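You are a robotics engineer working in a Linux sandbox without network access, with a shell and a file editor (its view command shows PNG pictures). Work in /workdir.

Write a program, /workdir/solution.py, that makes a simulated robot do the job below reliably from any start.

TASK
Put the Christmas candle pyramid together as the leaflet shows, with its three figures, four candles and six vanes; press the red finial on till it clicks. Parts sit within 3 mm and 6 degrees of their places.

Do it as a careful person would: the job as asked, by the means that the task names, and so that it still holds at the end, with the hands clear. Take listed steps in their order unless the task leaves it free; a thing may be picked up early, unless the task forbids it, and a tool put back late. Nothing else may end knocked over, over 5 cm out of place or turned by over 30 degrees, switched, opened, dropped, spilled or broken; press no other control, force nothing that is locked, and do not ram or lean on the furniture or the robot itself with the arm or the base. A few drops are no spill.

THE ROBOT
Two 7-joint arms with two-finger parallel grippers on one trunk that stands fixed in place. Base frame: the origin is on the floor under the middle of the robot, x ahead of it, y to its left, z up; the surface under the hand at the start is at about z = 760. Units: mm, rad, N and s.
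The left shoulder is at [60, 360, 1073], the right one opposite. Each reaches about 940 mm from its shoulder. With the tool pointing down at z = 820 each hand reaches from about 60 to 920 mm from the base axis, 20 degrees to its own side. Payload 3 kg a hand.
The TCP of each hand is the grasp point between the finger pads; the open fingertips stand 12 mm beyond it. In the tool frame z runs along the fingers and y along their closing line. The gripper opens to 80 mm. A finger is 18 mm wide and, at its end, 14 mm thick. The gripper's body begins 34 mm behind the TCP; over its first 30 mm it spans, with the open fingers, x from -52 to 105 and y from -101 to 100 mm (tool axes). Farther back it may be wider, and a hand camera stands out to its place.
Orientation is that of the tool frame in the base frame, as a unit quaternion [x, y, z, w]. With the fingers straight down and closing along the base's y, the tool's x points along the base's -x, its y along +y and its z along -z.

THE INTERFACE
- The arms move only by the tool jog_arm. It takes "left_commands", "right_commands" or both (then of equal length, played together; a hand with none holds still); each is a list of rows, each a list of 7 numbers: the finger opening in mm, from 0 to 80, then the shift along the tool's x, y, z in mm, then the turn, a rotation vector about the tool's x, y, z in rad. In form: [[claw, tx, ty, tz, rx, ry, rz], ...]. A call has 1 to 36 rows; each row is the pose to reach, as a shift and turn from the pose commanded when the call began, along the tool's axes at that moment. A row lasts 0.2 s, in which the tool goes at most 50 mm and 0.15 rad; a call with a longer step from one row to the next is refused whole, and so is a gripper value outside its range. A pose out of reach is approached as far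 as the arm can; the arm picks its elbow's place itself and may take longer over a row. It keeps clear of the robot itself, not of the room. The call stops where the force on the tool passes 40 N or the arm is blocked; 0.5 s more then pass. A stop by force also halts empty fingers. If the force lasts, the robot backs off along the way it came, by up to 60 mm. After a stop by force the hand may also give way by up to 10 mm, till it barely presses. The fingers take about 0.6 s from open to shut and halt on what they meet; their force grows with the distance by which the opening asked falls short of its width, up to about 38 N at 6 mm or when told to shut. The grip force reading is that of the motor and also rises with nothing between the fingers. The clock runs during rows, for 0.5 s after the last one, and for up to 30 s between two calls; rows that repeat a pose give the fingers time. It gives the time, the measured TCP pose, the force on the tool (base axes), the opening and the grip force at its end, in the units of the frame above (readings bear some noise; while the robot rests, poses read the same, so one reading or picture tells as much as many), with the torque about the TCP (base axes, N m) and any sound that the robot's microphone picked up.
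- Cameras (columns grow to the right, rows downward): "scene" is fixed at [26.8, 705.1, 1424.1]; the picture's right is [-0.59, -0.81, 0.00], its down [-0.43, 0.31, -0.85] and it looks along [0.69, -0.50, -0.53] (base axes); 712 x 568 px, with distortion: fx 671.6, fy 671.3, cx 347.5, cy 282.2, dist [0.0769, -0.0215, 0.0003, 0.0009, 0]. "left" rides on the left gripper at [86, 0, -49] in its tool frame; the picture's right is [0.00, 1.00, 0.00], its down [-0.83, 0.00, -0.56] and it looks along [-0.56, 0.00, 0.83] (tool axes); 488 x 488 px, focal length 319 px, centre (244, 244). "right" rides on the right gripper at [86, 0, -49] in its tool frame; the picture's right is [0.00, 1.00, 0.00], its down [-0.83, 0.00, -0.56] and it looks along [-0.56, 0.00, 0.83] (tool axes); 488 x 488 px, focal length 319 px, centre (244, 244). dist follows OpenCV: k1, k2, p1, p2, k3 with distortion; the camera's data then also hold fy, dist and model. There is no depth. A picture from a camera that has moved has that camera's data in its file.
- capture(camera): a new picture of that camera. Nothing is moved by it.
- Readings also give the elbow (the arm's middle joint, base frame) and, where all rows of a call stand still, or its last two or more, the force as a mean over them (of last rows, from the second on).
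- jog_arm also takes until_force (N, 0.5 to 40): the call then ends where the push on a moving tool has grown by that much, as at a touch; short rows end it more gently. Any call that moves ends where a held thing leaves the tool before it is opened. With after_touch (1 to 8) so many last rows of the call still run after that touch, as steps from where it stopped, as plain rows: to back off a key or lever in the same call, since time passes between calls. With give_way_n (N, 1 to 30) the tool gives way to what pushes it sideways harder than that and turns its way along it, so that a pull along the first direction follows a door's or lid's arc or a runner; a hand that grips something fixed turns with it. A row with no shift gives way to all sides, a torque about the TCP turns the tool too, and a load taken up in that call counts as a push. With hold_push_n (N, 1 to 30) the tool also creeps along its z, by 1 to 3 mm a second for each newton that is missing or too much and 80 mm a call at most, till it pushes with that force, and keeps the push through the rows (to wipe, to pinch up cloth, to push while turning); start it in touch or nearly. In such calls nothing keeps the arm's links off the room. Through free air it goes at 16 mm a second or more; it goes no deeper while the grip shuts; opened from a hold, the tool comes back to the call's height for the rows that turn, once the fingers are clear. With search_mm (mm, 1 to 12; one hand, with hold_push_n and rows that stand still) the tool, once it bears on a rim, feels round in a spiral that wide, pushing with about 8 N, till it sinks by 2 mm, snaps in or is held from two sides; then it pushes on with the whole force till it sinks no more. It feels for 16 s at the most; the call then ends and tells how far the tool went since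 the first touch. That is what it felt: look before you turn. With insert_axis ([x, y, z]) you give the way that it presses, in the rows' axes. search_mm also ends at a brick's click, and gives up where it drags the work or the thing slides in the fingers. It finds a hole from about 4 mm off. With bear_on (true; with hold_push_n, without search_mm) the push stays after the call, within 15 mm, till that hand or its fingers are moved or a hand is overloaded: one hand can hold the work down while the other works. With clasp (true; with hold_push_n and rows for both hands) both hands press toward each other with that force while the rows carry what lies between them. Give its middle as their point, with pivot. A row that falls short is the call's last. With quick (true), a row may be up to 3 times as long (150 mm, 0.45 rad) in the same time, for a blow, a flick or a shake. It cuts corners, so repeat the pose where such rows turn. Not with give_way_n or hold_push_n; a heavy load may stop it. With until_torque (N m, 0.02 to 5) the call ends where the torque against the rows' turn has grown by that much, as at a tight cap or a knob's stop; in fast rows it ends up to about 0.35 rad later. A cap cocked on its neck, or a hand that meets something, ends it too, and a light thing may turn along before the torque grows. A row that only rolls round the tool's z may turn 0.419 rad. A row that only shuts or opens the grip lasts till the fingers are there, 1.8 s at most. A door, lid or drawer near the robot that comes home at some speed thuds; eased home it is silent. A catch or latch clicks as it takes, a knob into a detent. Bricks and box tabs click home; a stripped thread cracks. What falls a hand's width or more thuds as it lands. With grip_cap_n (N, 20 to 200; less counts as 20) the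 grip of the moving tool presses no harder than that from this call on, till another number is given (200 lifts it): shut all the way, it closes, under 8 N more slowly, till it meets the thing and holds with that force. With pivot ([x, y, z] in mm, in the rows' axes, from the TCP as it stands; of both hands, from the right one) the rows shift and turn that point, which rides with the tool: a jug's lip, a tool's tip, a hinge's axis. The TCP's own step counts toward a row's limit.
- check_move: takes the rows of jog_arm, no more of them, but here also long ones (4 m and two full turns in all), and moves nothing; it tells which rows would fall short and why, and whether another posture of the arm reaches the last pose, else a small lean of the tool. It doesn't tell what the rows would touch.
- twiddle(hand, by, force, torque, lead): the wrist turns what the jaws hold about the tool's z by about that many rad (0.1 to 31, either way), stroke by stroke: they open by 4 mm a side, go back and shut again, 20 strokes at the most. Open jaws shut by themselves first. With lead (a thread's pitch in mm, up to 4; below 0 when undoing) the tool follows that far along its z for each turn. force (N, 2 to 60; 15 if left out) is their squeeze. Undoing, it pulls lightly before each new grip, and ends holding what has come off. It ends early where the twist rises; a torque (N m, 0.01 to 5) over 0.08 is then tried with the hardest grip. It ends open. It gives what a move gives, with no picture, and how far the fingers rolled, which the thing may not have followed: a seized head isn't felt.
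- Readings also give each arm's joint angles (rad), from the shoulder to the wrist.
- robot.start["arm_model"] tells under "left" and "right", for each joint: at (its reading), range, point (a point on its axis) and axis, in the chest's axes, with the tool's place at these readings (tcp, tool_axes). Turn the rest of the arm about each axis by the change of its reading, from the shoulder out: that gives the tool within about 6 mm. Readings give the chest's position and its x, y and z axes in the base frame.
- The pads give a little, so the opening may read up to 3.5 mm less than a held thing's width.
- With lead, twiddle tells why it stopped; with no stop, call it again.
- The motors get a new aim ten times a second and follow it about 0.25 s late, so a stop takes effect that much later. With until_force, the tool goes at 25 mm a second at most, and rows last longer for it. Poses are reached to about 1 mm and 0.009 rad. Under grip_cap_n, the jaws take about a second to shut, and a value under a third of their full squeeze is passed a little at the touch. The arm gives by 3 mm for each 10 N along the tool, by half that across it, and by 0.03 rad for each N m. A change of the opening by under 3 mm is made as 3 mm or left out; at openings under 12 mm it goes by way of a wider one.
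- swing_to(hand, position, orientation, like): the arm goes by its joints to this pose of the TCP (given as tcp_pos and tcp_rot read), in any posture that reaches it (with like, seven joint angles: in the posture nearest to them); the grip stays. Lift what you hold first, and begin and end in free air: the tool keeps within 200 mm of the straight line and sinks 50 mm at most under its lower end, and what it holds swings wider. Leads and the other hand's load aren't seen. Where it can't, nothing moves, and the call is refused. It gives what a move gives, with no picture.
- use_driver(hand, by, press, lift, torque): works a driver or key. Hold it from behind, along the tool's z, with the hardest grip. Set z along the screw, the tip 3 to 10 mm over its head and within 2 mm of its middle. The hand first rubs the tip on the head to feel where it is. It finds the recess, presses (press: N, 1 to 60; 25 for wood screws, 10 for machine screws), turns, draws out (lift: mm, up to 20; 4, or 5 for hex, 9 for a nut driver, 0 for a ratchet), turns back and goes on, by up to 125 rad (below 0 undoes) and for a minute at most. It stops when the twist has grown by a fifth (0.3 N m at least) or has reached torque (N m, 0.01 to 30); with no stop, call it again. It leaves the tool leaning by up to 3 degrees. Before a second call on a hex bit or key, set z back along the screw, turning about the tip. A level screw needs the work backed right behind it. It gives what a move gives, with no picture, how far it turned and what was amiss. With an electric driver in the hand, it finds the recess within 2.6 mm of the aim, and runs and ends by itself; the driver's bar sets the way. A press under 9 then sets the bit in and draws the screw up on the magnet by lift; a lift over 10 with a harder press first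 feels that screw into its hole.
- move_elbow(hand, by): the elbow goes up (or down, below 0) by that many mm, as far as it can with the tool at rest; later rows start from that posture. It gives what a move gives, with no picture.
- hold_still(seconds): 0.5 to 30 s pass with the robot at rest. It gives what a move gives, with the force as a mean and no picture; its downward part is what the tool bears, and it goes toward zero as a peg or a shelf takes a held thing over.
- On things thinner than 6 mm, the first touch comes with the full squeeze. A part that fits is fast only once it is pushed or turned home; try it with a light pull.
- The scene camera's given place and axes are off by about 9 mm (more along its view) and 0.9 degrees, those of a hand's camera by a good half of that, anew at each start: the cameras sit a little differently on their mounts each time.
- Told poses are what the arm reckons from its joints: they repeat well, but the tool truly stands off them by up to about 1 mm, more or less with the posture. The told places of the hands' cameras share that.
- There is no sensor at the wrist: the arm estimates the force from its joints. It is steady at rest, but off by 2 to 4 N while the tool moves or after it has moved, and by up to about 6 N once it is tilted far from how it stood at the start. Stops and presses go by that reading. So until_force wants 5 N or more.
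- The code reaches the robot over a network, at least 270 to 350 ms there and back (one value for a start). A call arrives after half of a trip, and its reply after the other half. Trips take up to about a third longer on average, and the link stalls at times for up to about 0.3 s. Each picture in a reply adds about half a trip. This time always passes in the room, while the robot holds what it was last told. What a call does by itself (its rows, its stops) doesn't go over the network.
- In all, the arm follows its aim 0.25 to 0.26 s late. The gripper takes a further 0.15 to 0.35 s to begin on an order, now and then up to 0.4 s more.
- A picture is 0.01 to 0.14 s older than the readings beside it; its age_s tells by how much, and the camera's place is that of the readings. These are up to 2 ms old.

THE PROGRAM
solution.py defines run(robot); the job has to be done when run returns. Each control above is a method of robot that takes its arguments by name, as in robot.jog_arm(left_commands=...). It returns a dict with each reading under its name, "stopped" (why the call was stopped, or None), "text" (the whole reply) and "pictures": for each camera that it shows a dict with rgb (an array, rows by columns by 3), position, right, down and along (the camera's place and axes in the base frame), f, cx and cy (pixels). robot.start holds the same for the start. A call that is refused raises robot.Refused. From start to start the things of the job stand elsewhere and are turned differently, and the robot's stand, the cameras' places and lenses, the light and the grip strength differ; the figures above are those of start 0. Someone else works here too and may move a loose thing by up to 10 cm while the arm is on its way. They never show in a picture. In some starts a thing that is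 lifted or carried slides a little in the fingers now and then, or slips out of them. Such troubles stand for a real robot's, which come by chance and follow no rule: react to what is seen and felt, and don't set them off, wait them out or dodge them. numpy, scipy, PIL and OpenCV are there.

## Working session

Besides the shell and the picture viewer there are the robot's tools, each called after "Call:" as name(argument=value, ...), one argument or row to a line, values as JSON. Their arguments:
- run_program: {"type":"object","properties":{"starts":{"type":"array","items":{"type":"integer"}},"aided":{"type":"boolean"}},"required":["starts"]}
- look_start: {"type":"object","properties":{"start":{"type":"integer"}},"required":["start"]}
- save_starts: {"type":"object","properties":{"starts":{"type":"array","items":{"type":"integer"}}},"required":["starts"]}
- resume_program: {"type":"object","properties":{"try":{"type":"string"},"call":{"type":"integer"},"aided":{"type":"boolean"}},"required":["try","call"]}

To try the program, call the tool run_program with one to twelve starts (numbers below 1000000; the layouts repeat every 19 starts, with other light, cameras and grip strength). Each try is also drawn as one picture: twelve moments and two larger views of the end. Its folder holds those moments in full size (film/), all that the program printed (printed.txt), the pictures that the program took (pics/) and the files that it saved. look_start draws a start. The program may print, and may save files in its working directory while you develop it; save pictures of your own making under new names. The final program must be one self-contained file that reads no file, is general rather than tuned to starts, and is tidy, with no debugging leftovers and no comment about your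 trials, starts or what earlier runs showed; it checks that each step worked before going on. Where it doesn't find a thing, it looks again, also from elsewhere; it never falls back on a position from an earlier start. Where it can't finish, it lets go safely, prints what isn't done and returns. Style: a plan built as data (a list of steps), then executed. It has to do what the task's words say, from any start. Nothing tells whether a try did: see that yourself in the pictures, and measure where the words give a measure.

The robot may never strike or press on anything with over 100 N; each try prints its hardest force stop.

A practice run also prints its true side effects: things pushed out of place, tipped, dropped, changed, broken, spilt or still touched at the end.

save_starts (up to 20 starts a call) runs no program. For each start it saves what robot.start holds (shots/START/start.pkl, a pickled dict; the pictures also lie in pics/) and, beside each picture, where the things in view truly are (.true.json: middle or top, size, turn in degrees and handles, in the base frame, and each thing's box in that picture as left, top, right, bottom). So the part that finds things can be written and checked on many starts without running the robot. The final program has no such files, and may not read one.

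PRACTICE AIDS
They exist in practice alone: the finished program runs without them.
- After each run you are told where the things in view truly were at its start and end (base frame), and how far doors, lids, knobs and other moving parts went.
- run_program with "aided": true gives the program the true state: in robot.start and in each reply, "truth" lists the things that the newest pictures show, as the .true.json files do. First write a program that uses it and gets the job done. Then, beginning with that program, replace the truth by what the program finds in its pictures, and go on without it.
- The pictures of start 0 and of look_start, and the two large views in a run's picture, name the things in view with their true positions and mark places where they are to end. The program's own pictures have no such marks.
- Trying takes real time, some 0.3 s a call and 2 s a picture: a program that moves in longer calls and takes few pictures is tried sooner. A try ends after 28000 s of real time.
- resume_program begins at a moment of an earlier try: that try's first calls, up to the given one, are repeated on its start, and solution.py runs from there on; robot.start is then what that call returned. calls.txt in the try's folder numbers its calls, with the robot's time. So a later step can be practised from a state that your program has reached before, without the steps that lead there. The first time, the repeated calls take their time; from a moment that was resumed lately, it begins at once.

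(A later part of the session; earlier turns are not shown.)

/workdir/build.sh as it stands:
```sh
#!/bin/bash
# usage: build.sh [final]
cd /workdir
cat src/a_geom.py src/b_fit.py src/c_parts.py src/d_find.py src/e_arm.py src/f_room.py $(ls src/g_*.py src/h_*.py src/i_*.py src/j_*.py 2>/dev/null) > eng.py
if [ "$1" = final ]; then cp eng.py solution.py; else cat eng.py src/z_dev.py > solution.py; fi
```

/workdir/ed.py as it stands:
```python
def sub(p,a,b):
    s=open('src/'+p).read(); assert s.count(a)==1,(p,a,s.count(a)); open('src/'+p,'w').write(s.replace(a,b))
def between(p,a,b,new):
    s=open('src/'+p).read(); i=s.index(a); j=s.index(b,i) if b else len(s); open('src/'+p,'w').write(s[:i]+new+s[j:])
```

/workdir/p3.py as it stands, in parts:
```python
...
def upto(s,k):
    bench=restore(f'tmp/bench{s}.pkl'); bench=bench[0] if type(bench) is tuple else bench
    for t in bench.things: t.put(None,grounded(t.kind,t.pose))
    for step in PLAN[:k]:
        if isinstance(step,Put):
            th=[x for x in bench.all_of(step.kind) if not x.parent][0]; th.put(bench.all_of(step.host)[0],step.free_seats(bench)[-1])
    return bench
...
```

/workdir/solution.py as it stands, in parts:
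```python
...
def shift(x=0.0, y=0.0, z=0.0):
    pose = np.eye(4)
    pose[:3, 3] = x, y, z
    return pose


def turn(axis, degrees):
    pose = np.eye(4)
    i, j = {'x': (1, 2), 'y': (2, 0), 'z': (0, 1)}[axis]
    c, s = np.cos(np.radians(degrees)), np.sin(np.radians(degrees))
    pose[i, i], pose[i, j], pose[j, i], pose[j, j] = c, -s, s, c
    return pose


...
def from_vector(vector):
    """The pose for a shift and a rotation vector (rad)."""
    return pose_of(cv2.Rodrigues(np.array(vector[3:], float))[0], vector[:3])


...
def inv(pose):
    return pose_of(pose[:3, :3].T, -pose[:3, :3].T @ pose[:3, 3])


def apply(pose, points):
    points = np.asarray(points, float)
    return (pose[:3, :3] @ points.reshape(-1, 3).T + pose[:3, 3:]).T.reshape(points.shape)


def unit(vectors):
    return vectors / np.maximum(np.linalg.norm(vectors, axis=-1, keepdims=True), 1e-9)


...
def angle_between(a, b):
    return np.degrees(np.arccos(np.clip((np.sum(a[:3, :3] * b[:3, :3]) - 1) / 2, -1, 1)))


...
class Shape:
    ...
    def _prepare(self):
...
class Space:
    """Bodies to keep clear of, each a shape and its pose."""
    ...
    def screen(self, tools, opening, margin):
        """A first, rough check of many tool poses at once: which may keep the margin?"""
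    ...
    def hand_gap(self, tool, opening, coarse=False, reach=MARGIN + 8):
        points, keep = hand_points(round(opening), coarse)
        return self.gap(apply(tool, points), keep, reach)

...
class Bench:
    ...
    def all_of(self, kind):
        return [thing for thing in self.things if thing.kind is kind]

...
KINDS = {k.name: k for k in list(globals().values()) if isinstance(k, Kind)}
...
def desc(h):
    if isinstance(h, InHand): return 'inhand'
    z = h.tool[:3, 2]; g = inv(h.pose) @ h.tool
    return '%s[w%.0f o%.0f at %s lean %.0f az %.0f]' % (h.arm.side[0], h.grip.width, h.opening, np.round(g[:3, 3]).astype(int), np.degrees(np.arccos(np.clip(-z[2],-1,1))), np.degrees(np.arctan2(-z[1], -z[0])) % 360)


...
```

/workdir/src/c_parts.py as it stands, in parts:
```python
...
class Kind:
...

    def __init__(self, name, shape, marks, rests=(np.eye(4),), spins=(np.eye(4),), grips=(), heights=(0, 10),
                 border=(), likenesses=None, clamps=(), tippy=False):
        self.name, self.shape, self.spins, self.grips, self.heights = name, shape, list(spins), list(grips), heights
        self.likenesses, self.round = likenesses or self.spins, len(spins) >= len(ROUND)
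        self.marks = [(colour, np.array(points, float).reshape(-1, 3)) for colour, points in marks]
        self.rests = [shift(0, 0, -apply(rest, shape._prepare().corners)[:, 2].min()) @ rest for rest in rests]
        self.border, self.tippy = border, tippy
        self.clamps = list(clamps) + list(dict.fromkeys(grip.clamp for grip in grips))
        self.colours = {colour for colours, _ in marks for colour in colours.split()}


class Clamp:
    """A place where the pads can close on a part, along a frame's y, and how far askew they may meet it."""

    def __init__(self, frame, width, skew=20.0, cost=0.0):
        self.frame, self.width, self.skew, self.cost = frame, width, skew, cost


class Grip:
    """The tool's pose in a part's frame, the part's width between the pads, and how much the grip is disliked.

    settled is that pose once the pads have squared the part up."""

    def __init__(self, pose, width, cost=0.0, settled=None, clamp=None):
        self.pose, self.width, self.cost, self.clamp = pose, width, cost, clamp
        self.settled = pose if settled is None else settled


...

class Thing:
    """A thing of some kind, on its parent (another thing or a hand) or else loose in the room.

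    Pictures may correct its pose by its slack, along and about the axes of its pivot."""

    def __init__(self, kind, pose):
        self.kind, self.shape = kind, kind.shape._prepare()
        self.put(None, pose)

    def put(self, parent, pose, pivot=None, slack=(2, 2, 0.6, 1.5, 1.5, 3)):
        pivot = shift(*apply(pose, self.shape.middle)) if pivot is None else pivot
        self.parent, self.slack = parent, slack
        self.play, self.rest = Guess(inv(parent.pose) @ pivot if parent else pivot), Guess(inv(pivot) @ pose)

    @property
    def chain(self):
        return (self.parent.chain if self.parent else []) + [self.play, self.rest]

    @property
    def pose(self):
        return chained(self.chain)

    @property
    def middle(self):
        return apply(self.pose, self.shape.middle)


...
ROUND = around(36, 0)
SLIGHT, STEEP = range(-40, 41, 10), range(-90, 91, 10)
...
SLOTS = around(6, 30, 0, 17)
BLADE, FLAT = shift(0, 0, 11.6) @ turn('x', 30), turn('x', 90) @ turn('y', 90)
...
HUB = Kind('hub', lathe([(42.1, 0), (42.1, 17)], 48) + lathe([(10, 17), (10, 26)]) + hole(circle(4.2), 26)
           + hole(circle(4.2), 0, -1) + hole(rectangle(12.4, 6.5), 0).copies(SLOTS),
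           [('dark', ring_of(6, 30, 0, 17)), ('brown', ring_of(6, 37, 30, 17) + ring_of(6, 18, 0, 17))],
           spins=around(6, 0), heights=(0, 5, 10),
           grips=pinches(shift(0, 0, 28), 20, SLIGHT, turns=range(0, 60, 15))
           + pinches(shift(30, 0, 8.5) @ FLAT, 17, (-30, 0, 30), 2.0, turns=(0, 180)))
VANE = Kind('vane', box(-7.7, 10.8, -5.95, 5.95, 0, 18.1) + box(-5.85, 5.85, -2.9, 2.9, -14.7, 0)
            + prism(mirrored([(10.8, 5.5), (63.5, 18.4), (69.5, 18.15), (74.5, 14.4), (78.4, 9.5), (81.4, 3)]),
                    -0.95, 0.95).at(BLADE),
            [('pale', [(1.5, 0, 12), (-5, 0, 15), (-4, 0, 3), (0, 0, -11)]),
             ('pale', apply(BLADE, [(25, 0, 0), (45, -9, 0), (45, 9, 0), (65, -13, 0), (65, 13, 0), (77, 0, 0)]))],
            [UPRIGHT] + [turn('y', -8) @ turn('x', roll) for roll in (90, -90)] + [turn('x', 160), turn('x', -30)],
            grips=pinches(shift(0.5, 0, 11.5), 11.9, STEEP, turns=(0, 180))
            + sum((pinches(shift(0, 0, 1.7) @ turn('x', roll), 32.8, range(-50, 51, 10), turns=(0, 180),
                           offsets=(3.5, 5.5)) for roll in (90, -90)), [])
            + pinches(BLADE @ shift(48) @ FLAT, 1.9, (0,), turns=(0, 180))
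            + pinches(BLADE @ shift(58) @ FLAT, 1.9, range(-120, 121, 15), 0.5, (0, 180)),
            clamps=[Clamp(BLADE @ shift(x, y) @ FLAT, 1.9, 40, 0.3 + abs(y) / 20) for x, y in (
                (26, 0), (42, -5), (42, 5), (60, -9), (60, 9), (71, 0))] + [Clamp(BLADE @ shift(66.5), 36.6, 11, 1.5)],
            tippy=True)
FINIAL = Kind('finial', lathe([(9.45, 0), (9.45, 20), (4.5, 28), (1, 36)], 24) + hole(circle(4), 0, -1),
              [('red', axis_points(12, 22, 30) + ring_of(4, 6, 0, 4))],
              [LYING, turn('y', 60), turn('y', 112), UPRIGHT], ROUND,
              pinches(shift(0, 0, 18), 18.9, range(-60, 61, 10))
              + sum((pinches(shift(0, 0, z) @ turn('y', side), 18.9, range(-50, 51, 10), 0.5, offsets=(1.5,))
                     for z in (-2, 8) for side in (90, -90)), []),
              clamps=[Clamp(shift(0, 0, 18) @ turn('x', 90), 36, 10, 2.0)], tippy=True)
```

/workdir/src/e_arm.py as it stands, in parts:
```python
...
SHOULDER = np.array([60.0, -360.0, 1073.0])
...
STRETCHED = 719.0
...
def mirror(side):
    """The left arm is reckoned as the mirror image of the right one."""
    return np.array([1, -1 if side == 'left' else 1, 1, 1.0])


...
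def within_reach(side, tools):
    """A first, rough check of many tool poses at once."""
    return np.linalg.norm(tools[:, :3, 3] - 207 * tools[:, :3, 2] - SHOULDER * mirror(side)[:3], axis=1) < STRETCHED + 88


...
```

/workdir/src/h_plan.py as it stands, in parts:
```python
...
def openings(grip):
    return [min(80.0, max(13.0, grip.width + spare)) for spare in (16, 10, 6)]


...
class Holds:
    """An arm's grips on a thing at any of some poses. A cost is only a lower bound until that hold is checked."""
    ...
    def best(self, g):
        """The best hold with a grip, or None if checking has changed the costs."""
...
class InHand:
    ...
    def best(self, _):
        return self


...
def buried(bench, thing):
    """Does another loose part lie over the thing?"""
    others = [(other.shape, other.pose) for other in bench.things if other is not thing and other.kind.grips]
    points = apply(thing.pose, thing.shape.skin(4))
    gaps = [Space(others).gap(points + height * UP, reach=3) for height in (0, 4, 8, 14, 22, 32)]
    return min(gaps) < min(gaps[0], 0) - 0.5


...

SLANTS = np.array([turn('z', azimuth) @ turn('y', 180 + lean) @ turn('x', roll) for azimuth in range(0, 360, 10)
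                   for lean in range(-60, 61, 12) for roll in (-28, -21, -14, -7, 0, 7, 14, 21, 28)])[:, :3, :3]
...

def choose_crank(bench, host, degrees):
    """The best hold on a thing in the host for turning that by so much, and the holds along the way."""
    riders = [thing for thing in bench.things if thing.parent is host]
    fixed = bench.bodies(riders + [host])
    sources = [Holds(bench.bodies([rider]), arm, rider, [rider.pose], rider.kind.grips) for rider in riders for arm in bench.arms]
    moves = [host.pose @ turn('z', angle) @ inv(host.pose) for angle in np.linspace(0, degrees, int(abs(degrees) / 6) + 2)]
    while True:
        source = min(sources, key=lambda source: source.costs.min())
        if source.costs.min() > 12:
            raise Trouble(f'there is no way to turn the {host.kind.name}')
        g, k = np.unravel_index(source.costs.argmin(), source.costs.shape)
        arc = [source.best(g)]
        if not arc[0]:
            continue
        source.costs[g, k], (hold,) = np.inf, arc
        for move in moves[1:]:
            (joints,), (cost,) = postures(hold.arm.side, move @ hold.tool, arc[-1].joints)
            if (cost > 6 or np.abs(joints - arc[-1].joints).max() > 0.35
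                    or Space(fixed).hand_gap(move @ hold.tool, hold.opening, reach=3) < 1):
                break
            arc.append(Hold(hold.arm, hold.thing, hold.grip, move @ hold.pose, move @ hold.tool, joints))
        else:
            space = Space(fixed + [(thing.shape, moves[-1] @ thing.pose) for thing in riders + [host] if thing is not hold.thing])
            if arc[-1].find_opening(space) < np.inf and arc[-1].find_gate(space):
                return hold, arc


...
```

View /workdir/tmp/a.png

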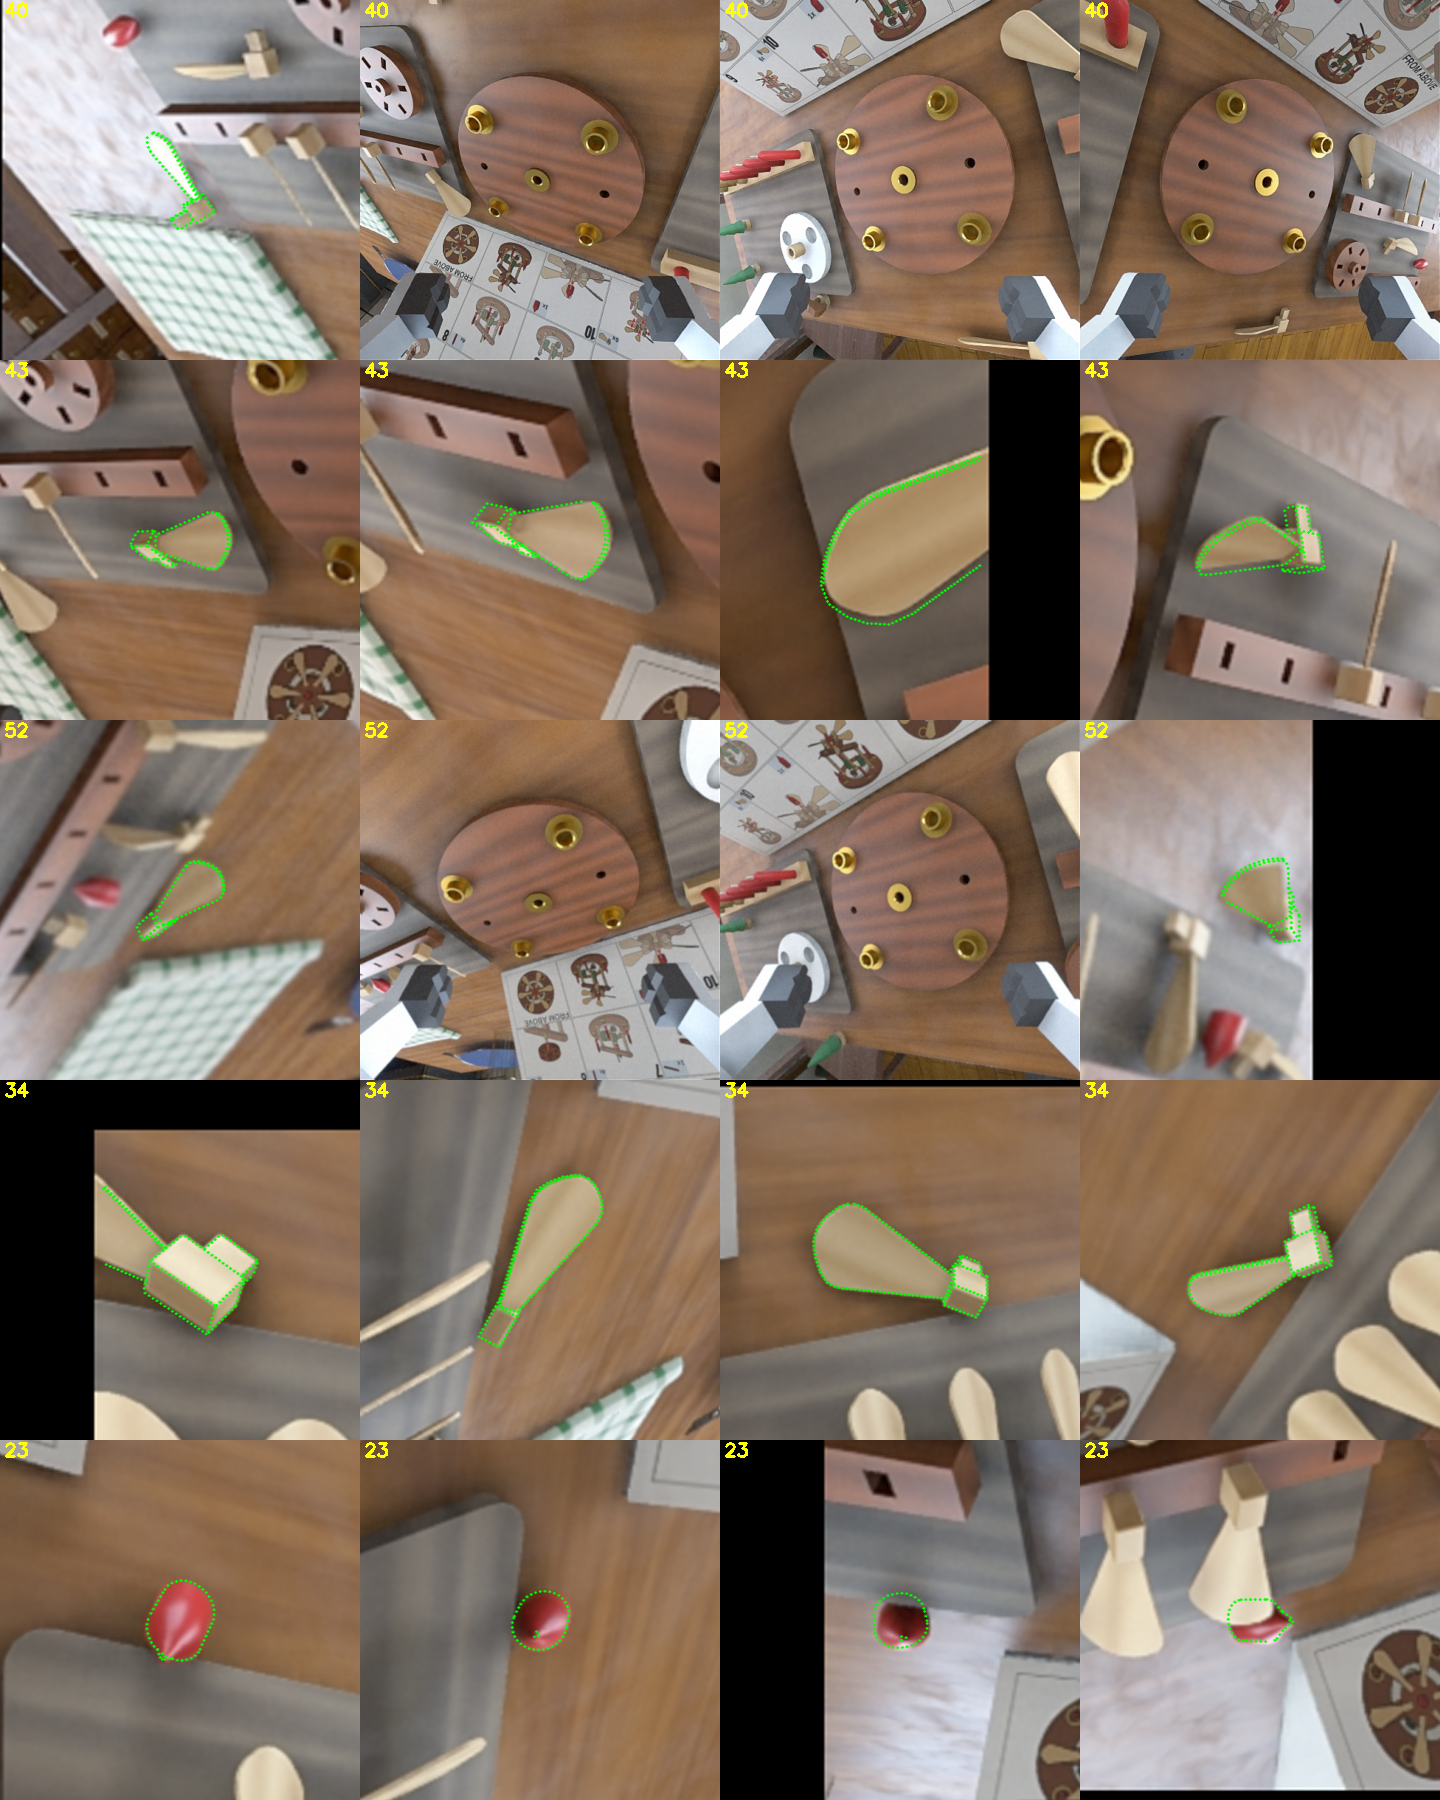

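```bash
cd /workdir && cp -r src tmp/src_ctx4 && cat > tmp/k.py <<'EOF'
from ed import *
between('c_parts.py','    def __init__(self, name, shape, marks','class Thing:','''    def __init__(self, name, shape, marks, rests=(np.eye(4),), spins=(np.eye(4),), grips=(), heights=(0, 10),
                 border=(), likenesses=None, tippy=False):
        self.name, self.shape, self.spins, self.grips, self.heights = name, shape, list(spins), list(grips), heights
        self.likenesses, self.round = likenesses or self.spins, len(spins) >= len(ROUND)
        self.marks = [(colour, np.array(points, float).reshape(-1, 3)) for colour, points in marks]
        self.rests = [shift(0, 0, -apply(rest, shape._prepare().corners)[:, 2].min()) @ rest for rest in rests]
        self.border, self.tippy = border, tippy
        self.colours = {colour for colours, _ in marks for colour in colours.split()}


class Grip:
    """The tool's pose in a part's frame, the part's width between the pads, and how much the grip is disliked.

    Pads that meet a part askew have to span more than that width; settled is the pose once they have squared it up."""

    def __init__(self, pose, width, cost=0.0, span=None, settled=None):
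        self.pose, self.width, self.cost, self.span = pose, width, cost, span or width
        self.settled = pose if settled is None else settled


def pinches(frame, width, tilts, cost=0.0, turns=(0,), offsets=(0,)):
    """Grips that close along the frame's y, with the pads' middle at its origin or short of it by an offset."""
    return [Grip(frame @ turn('z', yaw) @ turn('y', 180 + tilt) @ shift(0, 0, -3.5 - offset), width,
                 cost + abs(tilt) / 60 + offset / 4) for yaw in turns for tilt in tilts for offset in offsets]


''')
sub('c_parts.py',"""            + pinches(BLADE @ shift(58) @ FLAT, 1.9, range(-120, 121, 15), 0.5, (0, 180)),
            clamps=[Clamp(BLADE @ shift(x, y) @ FLAT, 1.9, 40, 0.3 + abs(y) / 20) for x, y in (
                (26, 0), (42, -5), (42, 5), (60, -9), (60, 9), (71, 0))] + [Clamp(BLADE @ shift(66.5), 36.6, 11, 1.5)],
            tippy=True)""","""            + pinches(BLADE @ shift(58) @ FLAT, 1.9, range(-120, 121, 15), 0.5, (0, 180)), tippy=True)""")
sub('c_parts.py',"grips=pinches(shift(0.5, 0, 11.5), 11.9, STEEP, turns=(0, 180))","grips=pinches(shift(0.5, 0, 11.5), 11.9, STEEP, turns=(0, 180))\n            + pinches(shift(5, 0, 12), 11.9, SLIGHT, 0.3, (0, 180))")
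sub('c_parts.py',"""                     for z in (-2, 8) for side in (90, -90)), []),
              clamps=[Clamp(shift(0, 0, 18) @ turn('x', 90), 36, 10, 2.0)], tippy=True)""","""                     for z in (-2, 8) for side in (90, -90)), []))""")
sub('c_parts.py',"pinches(shift(0, 0, 18), 18.9, range(-60, 61, 10))","pinches(shift(0, 0, 18), 18.9, range(-60, 61, 10), offsets=(0, 3.5))")
sub('h_plan.py',"grip.width + spare","grip.span + spare")
between('h_plan.py','SLANTS = ','def choose_crank','''PAD_ZONE = np.array([(-8.85, 8.85), (-5.1, 12.0)])


def slants(thing, count, seed):
    """Random tool poses from above, each with some point of the thing between its pads."""
    random, tools = np.random.default_rng(seed), np.tile(np.eye(4), (count, 1, 1))
    angles = random.uniform((0, 115, -35), (360, 245, 35), (count, 3))
    tools[:, :3, :3] = Rotation.from_euler('ZYX', angles, degrees=True).as_matrix()
    tools[:, :3, 3] = (random.choice(apply(thing.pose, thing.shape.skin(1.5)), count)
                       - np.einsum('nij,nj->ni', tools[:, :3, :3], random.uniform((-5, 0, 0), (5, 0, 10), (count, 3))))
    return tools


def rough_grips(thing, tools):
    """The grips that these tool poses give: where the pads meet opposite spots, or a thin plate that they square up."""
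    poses, skin = inv(thing.pose) @ tools, thing.shape.skin(1.5)
    points = ((skin - poses[:, None, :3, 3]) @ poses[:, :3, :3]).astype(np.float32)
    across, y = points[..., ::2], points[..., 1]
    depth = np.minimum(across - PAD_ZONE[:, 0], PAD_ZONE[:, 1] - across).min(2)
    high, low = np.where(depth > 0, y, -99).max(1), np.where(depth > 0, y, 99).min(1)
    span, y = high - low, y - (high + low)[:, None] / 2

    def mean(values, chosen):
        return np.einsum('np,npk->nk', chosen / np.maximum(chosen.sum(1, keepdims=True), 1), values)

    touching = [(depth > 0) & (side * y > span[:, None] / 2 - 0.7) for side in (1, -1)]
    slope = np.linalg.norm(mean(across, touching[0]) - mean(across, touching[1]), axis=1) / np.maximum(span, 1)
    firm = np.min([np.where(spots, depth, 0).max(1) for spots in touching], axis=0)
    centre = mean(points, depth > 0)
    spread = (points - centre[:, None]) * (depth > 0)[..., None]
    sizes, axes = np.linalg.eigh(spread.transpose(0, 2, 1) @ spread / np.maximum((depth > 0).sum(1), 1)[:, None, None])
    normals = axes[:, :, 0] * np.sign(axes[:, 1:2, 0])
    skew = np.degrees(np.arccos(np.minimum(normals[:, 1], 1)))
    fouled = ((np.abs(across[..., 0]) < 11) & (across[..., 1] < -5.1) & (np.abs(y) > span[:, None] / 2 + 4)).any(1)
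    thin, grips = (sizes[:, 0] < 1.1) & (sizes[:, 1] > 5) & (skew < 42), []
    for k in np.flatnonzero(~fouled & (span < 68) & (thin | (slope < 0.4) & (firm > 2.5) & (span > 5))):
        pose, lever = poses[k] @ shift(0, (high[k] + low[k]) / 2), np.linalg.norm(poses[k, :3, 3] - thing.shape.middle)
        if thin[k]:
            square = from_vector(np.r_[centre[k], unit(np.cross((0, 1, 0), normals[k])) * np.radians(skew[k])])
            grips.append(Grip(pose, 1.9, 3 * (skew[k] / 40) ** 2 + 20 / sizes[k, 1], span[k],
                              poses[k] @ square @ shift(-centre[k, 0], 0, -centre[k, 2])))
        else:
            grips.append(Grip(pose, span[k], 2 + 12 * slope[k] + 10 / firm[k] + lever / 40))
    return grips


def choose_any(bench, things):
    """The best hold for just picking one of the things up; the harder that is, the more grips are tried."""
    for count in (0, 4000, 40000, 400000):
        sources = []
        for thing, arm in itertools.product(things, bench.arms):
            bodies, grips = bench.bodies([thing]), thing.kind.grips
            if count:
                tools = slants(thing, count, len(bench.arms[0].offsets))
                tools = tools[within_reach(arm.side, tools)]
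                tools = tools[Space(bodies).screen(tools, 14, 1)][:12000]
                grips = [grip for k in range(0, len(tools), 200) for grip in rough_grips(thing, tools[k:k + 200])]
            if grips:
                sources.append(Holds(bodies, arm, thing, [thing.pose], grips, None, 6 * buried(bench, thing),
                                     [np.eye(4)] if count else None))
        while sources:
            source = min(sources, key=lambda source: source.costs.min())
            if source.costs.min() > (6 if count < 40000 else 10 if count == 40000 else 30):
                break
            hold = source.best(source.costs.min(1).argmin())
            if hold:
                return hold
    return None


''')
sub('e_arm.py',"""    return np.linalg.norm(tools[:, :3, 3] - 207 * tools[:, :3, 2] - SHOULDER * mirror(side)[:3], axis=1) < STRETCHED + 88""",
"""    flange = tools[:, :3, 3] - 207 * tools[:, :3, 2] - SHOULDER * mirror(side)[:3]
    along = (flange * tools[:, :3, 2]).sum(1)
    return np.hypot(along, np.sqrt((flange ** 2).sum(1) - along ** 2) - 88) < STRETCHED - 5""")
EOF
python tmp/k.py; ./build.sh
cat > p5.py <<'EOF'
"""Can a loose thing be picked, with and without the pyramid? python p5.py START KIND x y"""
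from p3 import *
for s,kind,x,y in zip(*[iter(sys.argv[1:])]*4):
  for k in (0,19):
    bench=upto(s,min(k,14)); th=min(bench.all_of(KINDS[kind]),key=lambda t:np.hypot(t.middle[0]-float(x),t.middle[1]-float(y)))
    if k:
        for v,slot in zip([v for v in bench.all_of(VANE) if v is not th],SLOTS): v.put(bench.all_of(HUB)[0],bench.all_of(HUB)[0].pose@slot)
    t=time.time(); h=choose_any(bench,[th])
    print(s,k,'%.0fs'%(time.time()-t),h and (desc(h),'cost %.1f span %.0f skew %.0f'%(h.grip.cost,h.grip.span,angle_between(h.grip.pose,h.grip.settled)),'gap %.1f'%Space(bench.bodies()).hand_gap(h.tool,h.opening)),flush=True)
EOF
python -c "
from solution import *
print(len(VANE.shape.skin(1.5)),len(FINIAL.shape.skin(1.5)),len(HUB.shape.skin(1.5)))"
python p5.py 40 vane 840 -403 43 vane 834 -66 52 vane 902 -258 34 vane 901 -177 23 finial 900 -186
```

```text
3137 1224 7859
40 0 0s ('r[w12 o28 at [  0   1 -15] lean 10 az 129]', 'cost 4.3 span 12 skew 0', 'gap 2.5')
40 19 0s ('r[w12 o28 at [  0   1 -15] lean 10 az 129]', 'cost 4.3 span 12 skew 0', 'gap 2.5')
43 0 3s ('l[w2 o31 at [ 68 -12   9] lean 50 az 112]', 'cost 3.9 span 15 skew 40', 'gap 1.2')
43 19 3s ('r[w26 o42 at [  0 -12  10] lean 27 az 160]', 'cost 9.0 span 26 skew 0', 'gap 2.9')
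52 0 1s ('r[w26 o42 at [ -1 -11  13] lean 34 az 224]', 'cost 6.6 span 26 skew 0', 'gap 2.3')
52 19 1s ('r[w26 o42 at [ -1 -11  13] lean 34 az 224]', 'cost 6.6 span 26 skew 0', 'gap 2.3')Traceback (most recent call last):
  File "/workdir/p5.py", line 8, in <module>
    t=time.time(); h=choose_any(bench,[th])
                     ~~~~~~~~~~^^^^^^^^^^^^
  File "/workdir/solution.py", line 1655, in choose_any
    tools = slants(thing, count, len(bench.arms[0].offsets))
                                     ^^^^^^^^^^^^^^^^^^^^^
AttributeError: 'Arm' object has no attribute 'offsets'
```

```bash
cd /workdir && cat > tmp/k.py <<'EOF'
from ed import *
sub('h_plan.py',"def slants(thing, count, seed):","def slants(thing, count):")
sub('h_plan.py',"random, tools = np.random.default_rng(seed), np.tile(np.eye(4), (count, 1, 1))\n    angles = random.uniform(","tools = np.tile(np.eye(4), (count, 1, 1))\n    angles = RANDOM.uniform(")
sub('h_plan.py',"(random.choice(","(RANDOM.choice(")
sub('h_plan.py',"random.uniform((-5","RANDOM.uniform((-5")
sub('h_plan.py',"slants(thing, count, len(bench.arms[0].offsets))","slants(thing, count)")
sub('h_plan.py',"PAD_ZONE = ","RANDOM = np.random.default_rng(0)\nPAD_ZONE = ")
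EOF
python tmp/k.py; ./build.sh; /usr/bin/time -v python p5.py 34 vane 901 -177 23 finial 900 -186 25 finial 800 -300 55 finial 895 -267 50 finial 901 -342 43 finial 733 -207 2>&1 | egrep "^[0-9]|Maximum res|Error"
```

```text
(no output)
```

```bash
cd /workdir; ls; wc -l src/*; cat build.sh
```

```text
ba.py
build.sh
c1.py
c2.py
c3.py
c4.py
c5.py
c6.py
c7.py
cal_t.py
cal_t2.py
dev.json
devlib.py
dv.py
dv2.py
ed.py
eng.py
f1.py
f2.py
f3.py
f4.py
f5.py
fin1.py
lens_t.py
m1.py
m2.py
m3.py
m4.py
p1.py
p2.py
p3.py
p4.py
p5.py
pics
runs
shots
solution.py
src
start0
t1.py
t2.py
t3.py
tmp
tools_montage.py
v1.py
v2.py
   207 src/a_geom.py
   165 src/b_fit.py
    37 src/base0.py
   176 src/c_parts.py
   200 src/d_find.py
    23 src/e1.py
    46 src/e2.py
   211 src/e_arm.py
   239 src/f_room.py
   163 src/g_survey.py
   380 src/h_plan.py
   222 src/i_work.py
   115 src/j_job.py
    38 src/kin.py
   170 src/z_dev.py
  2392 total
#!/bin/bash
# usage: build.sh [final]
cd /workdir
cat src/a_geom.py src/b_fit.py src/c_parts.py src/d_find.py src/e_arm.py src/f_room.py $(ls src/g_*.py src/h_*.py src/i_*.py src/j_*.py 2>/dev/null) > eng.py
if [ "$1" = final ]; then cp eng.py solution.py; else cat eng.py src/z_dev.py > solution.py; fi
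```

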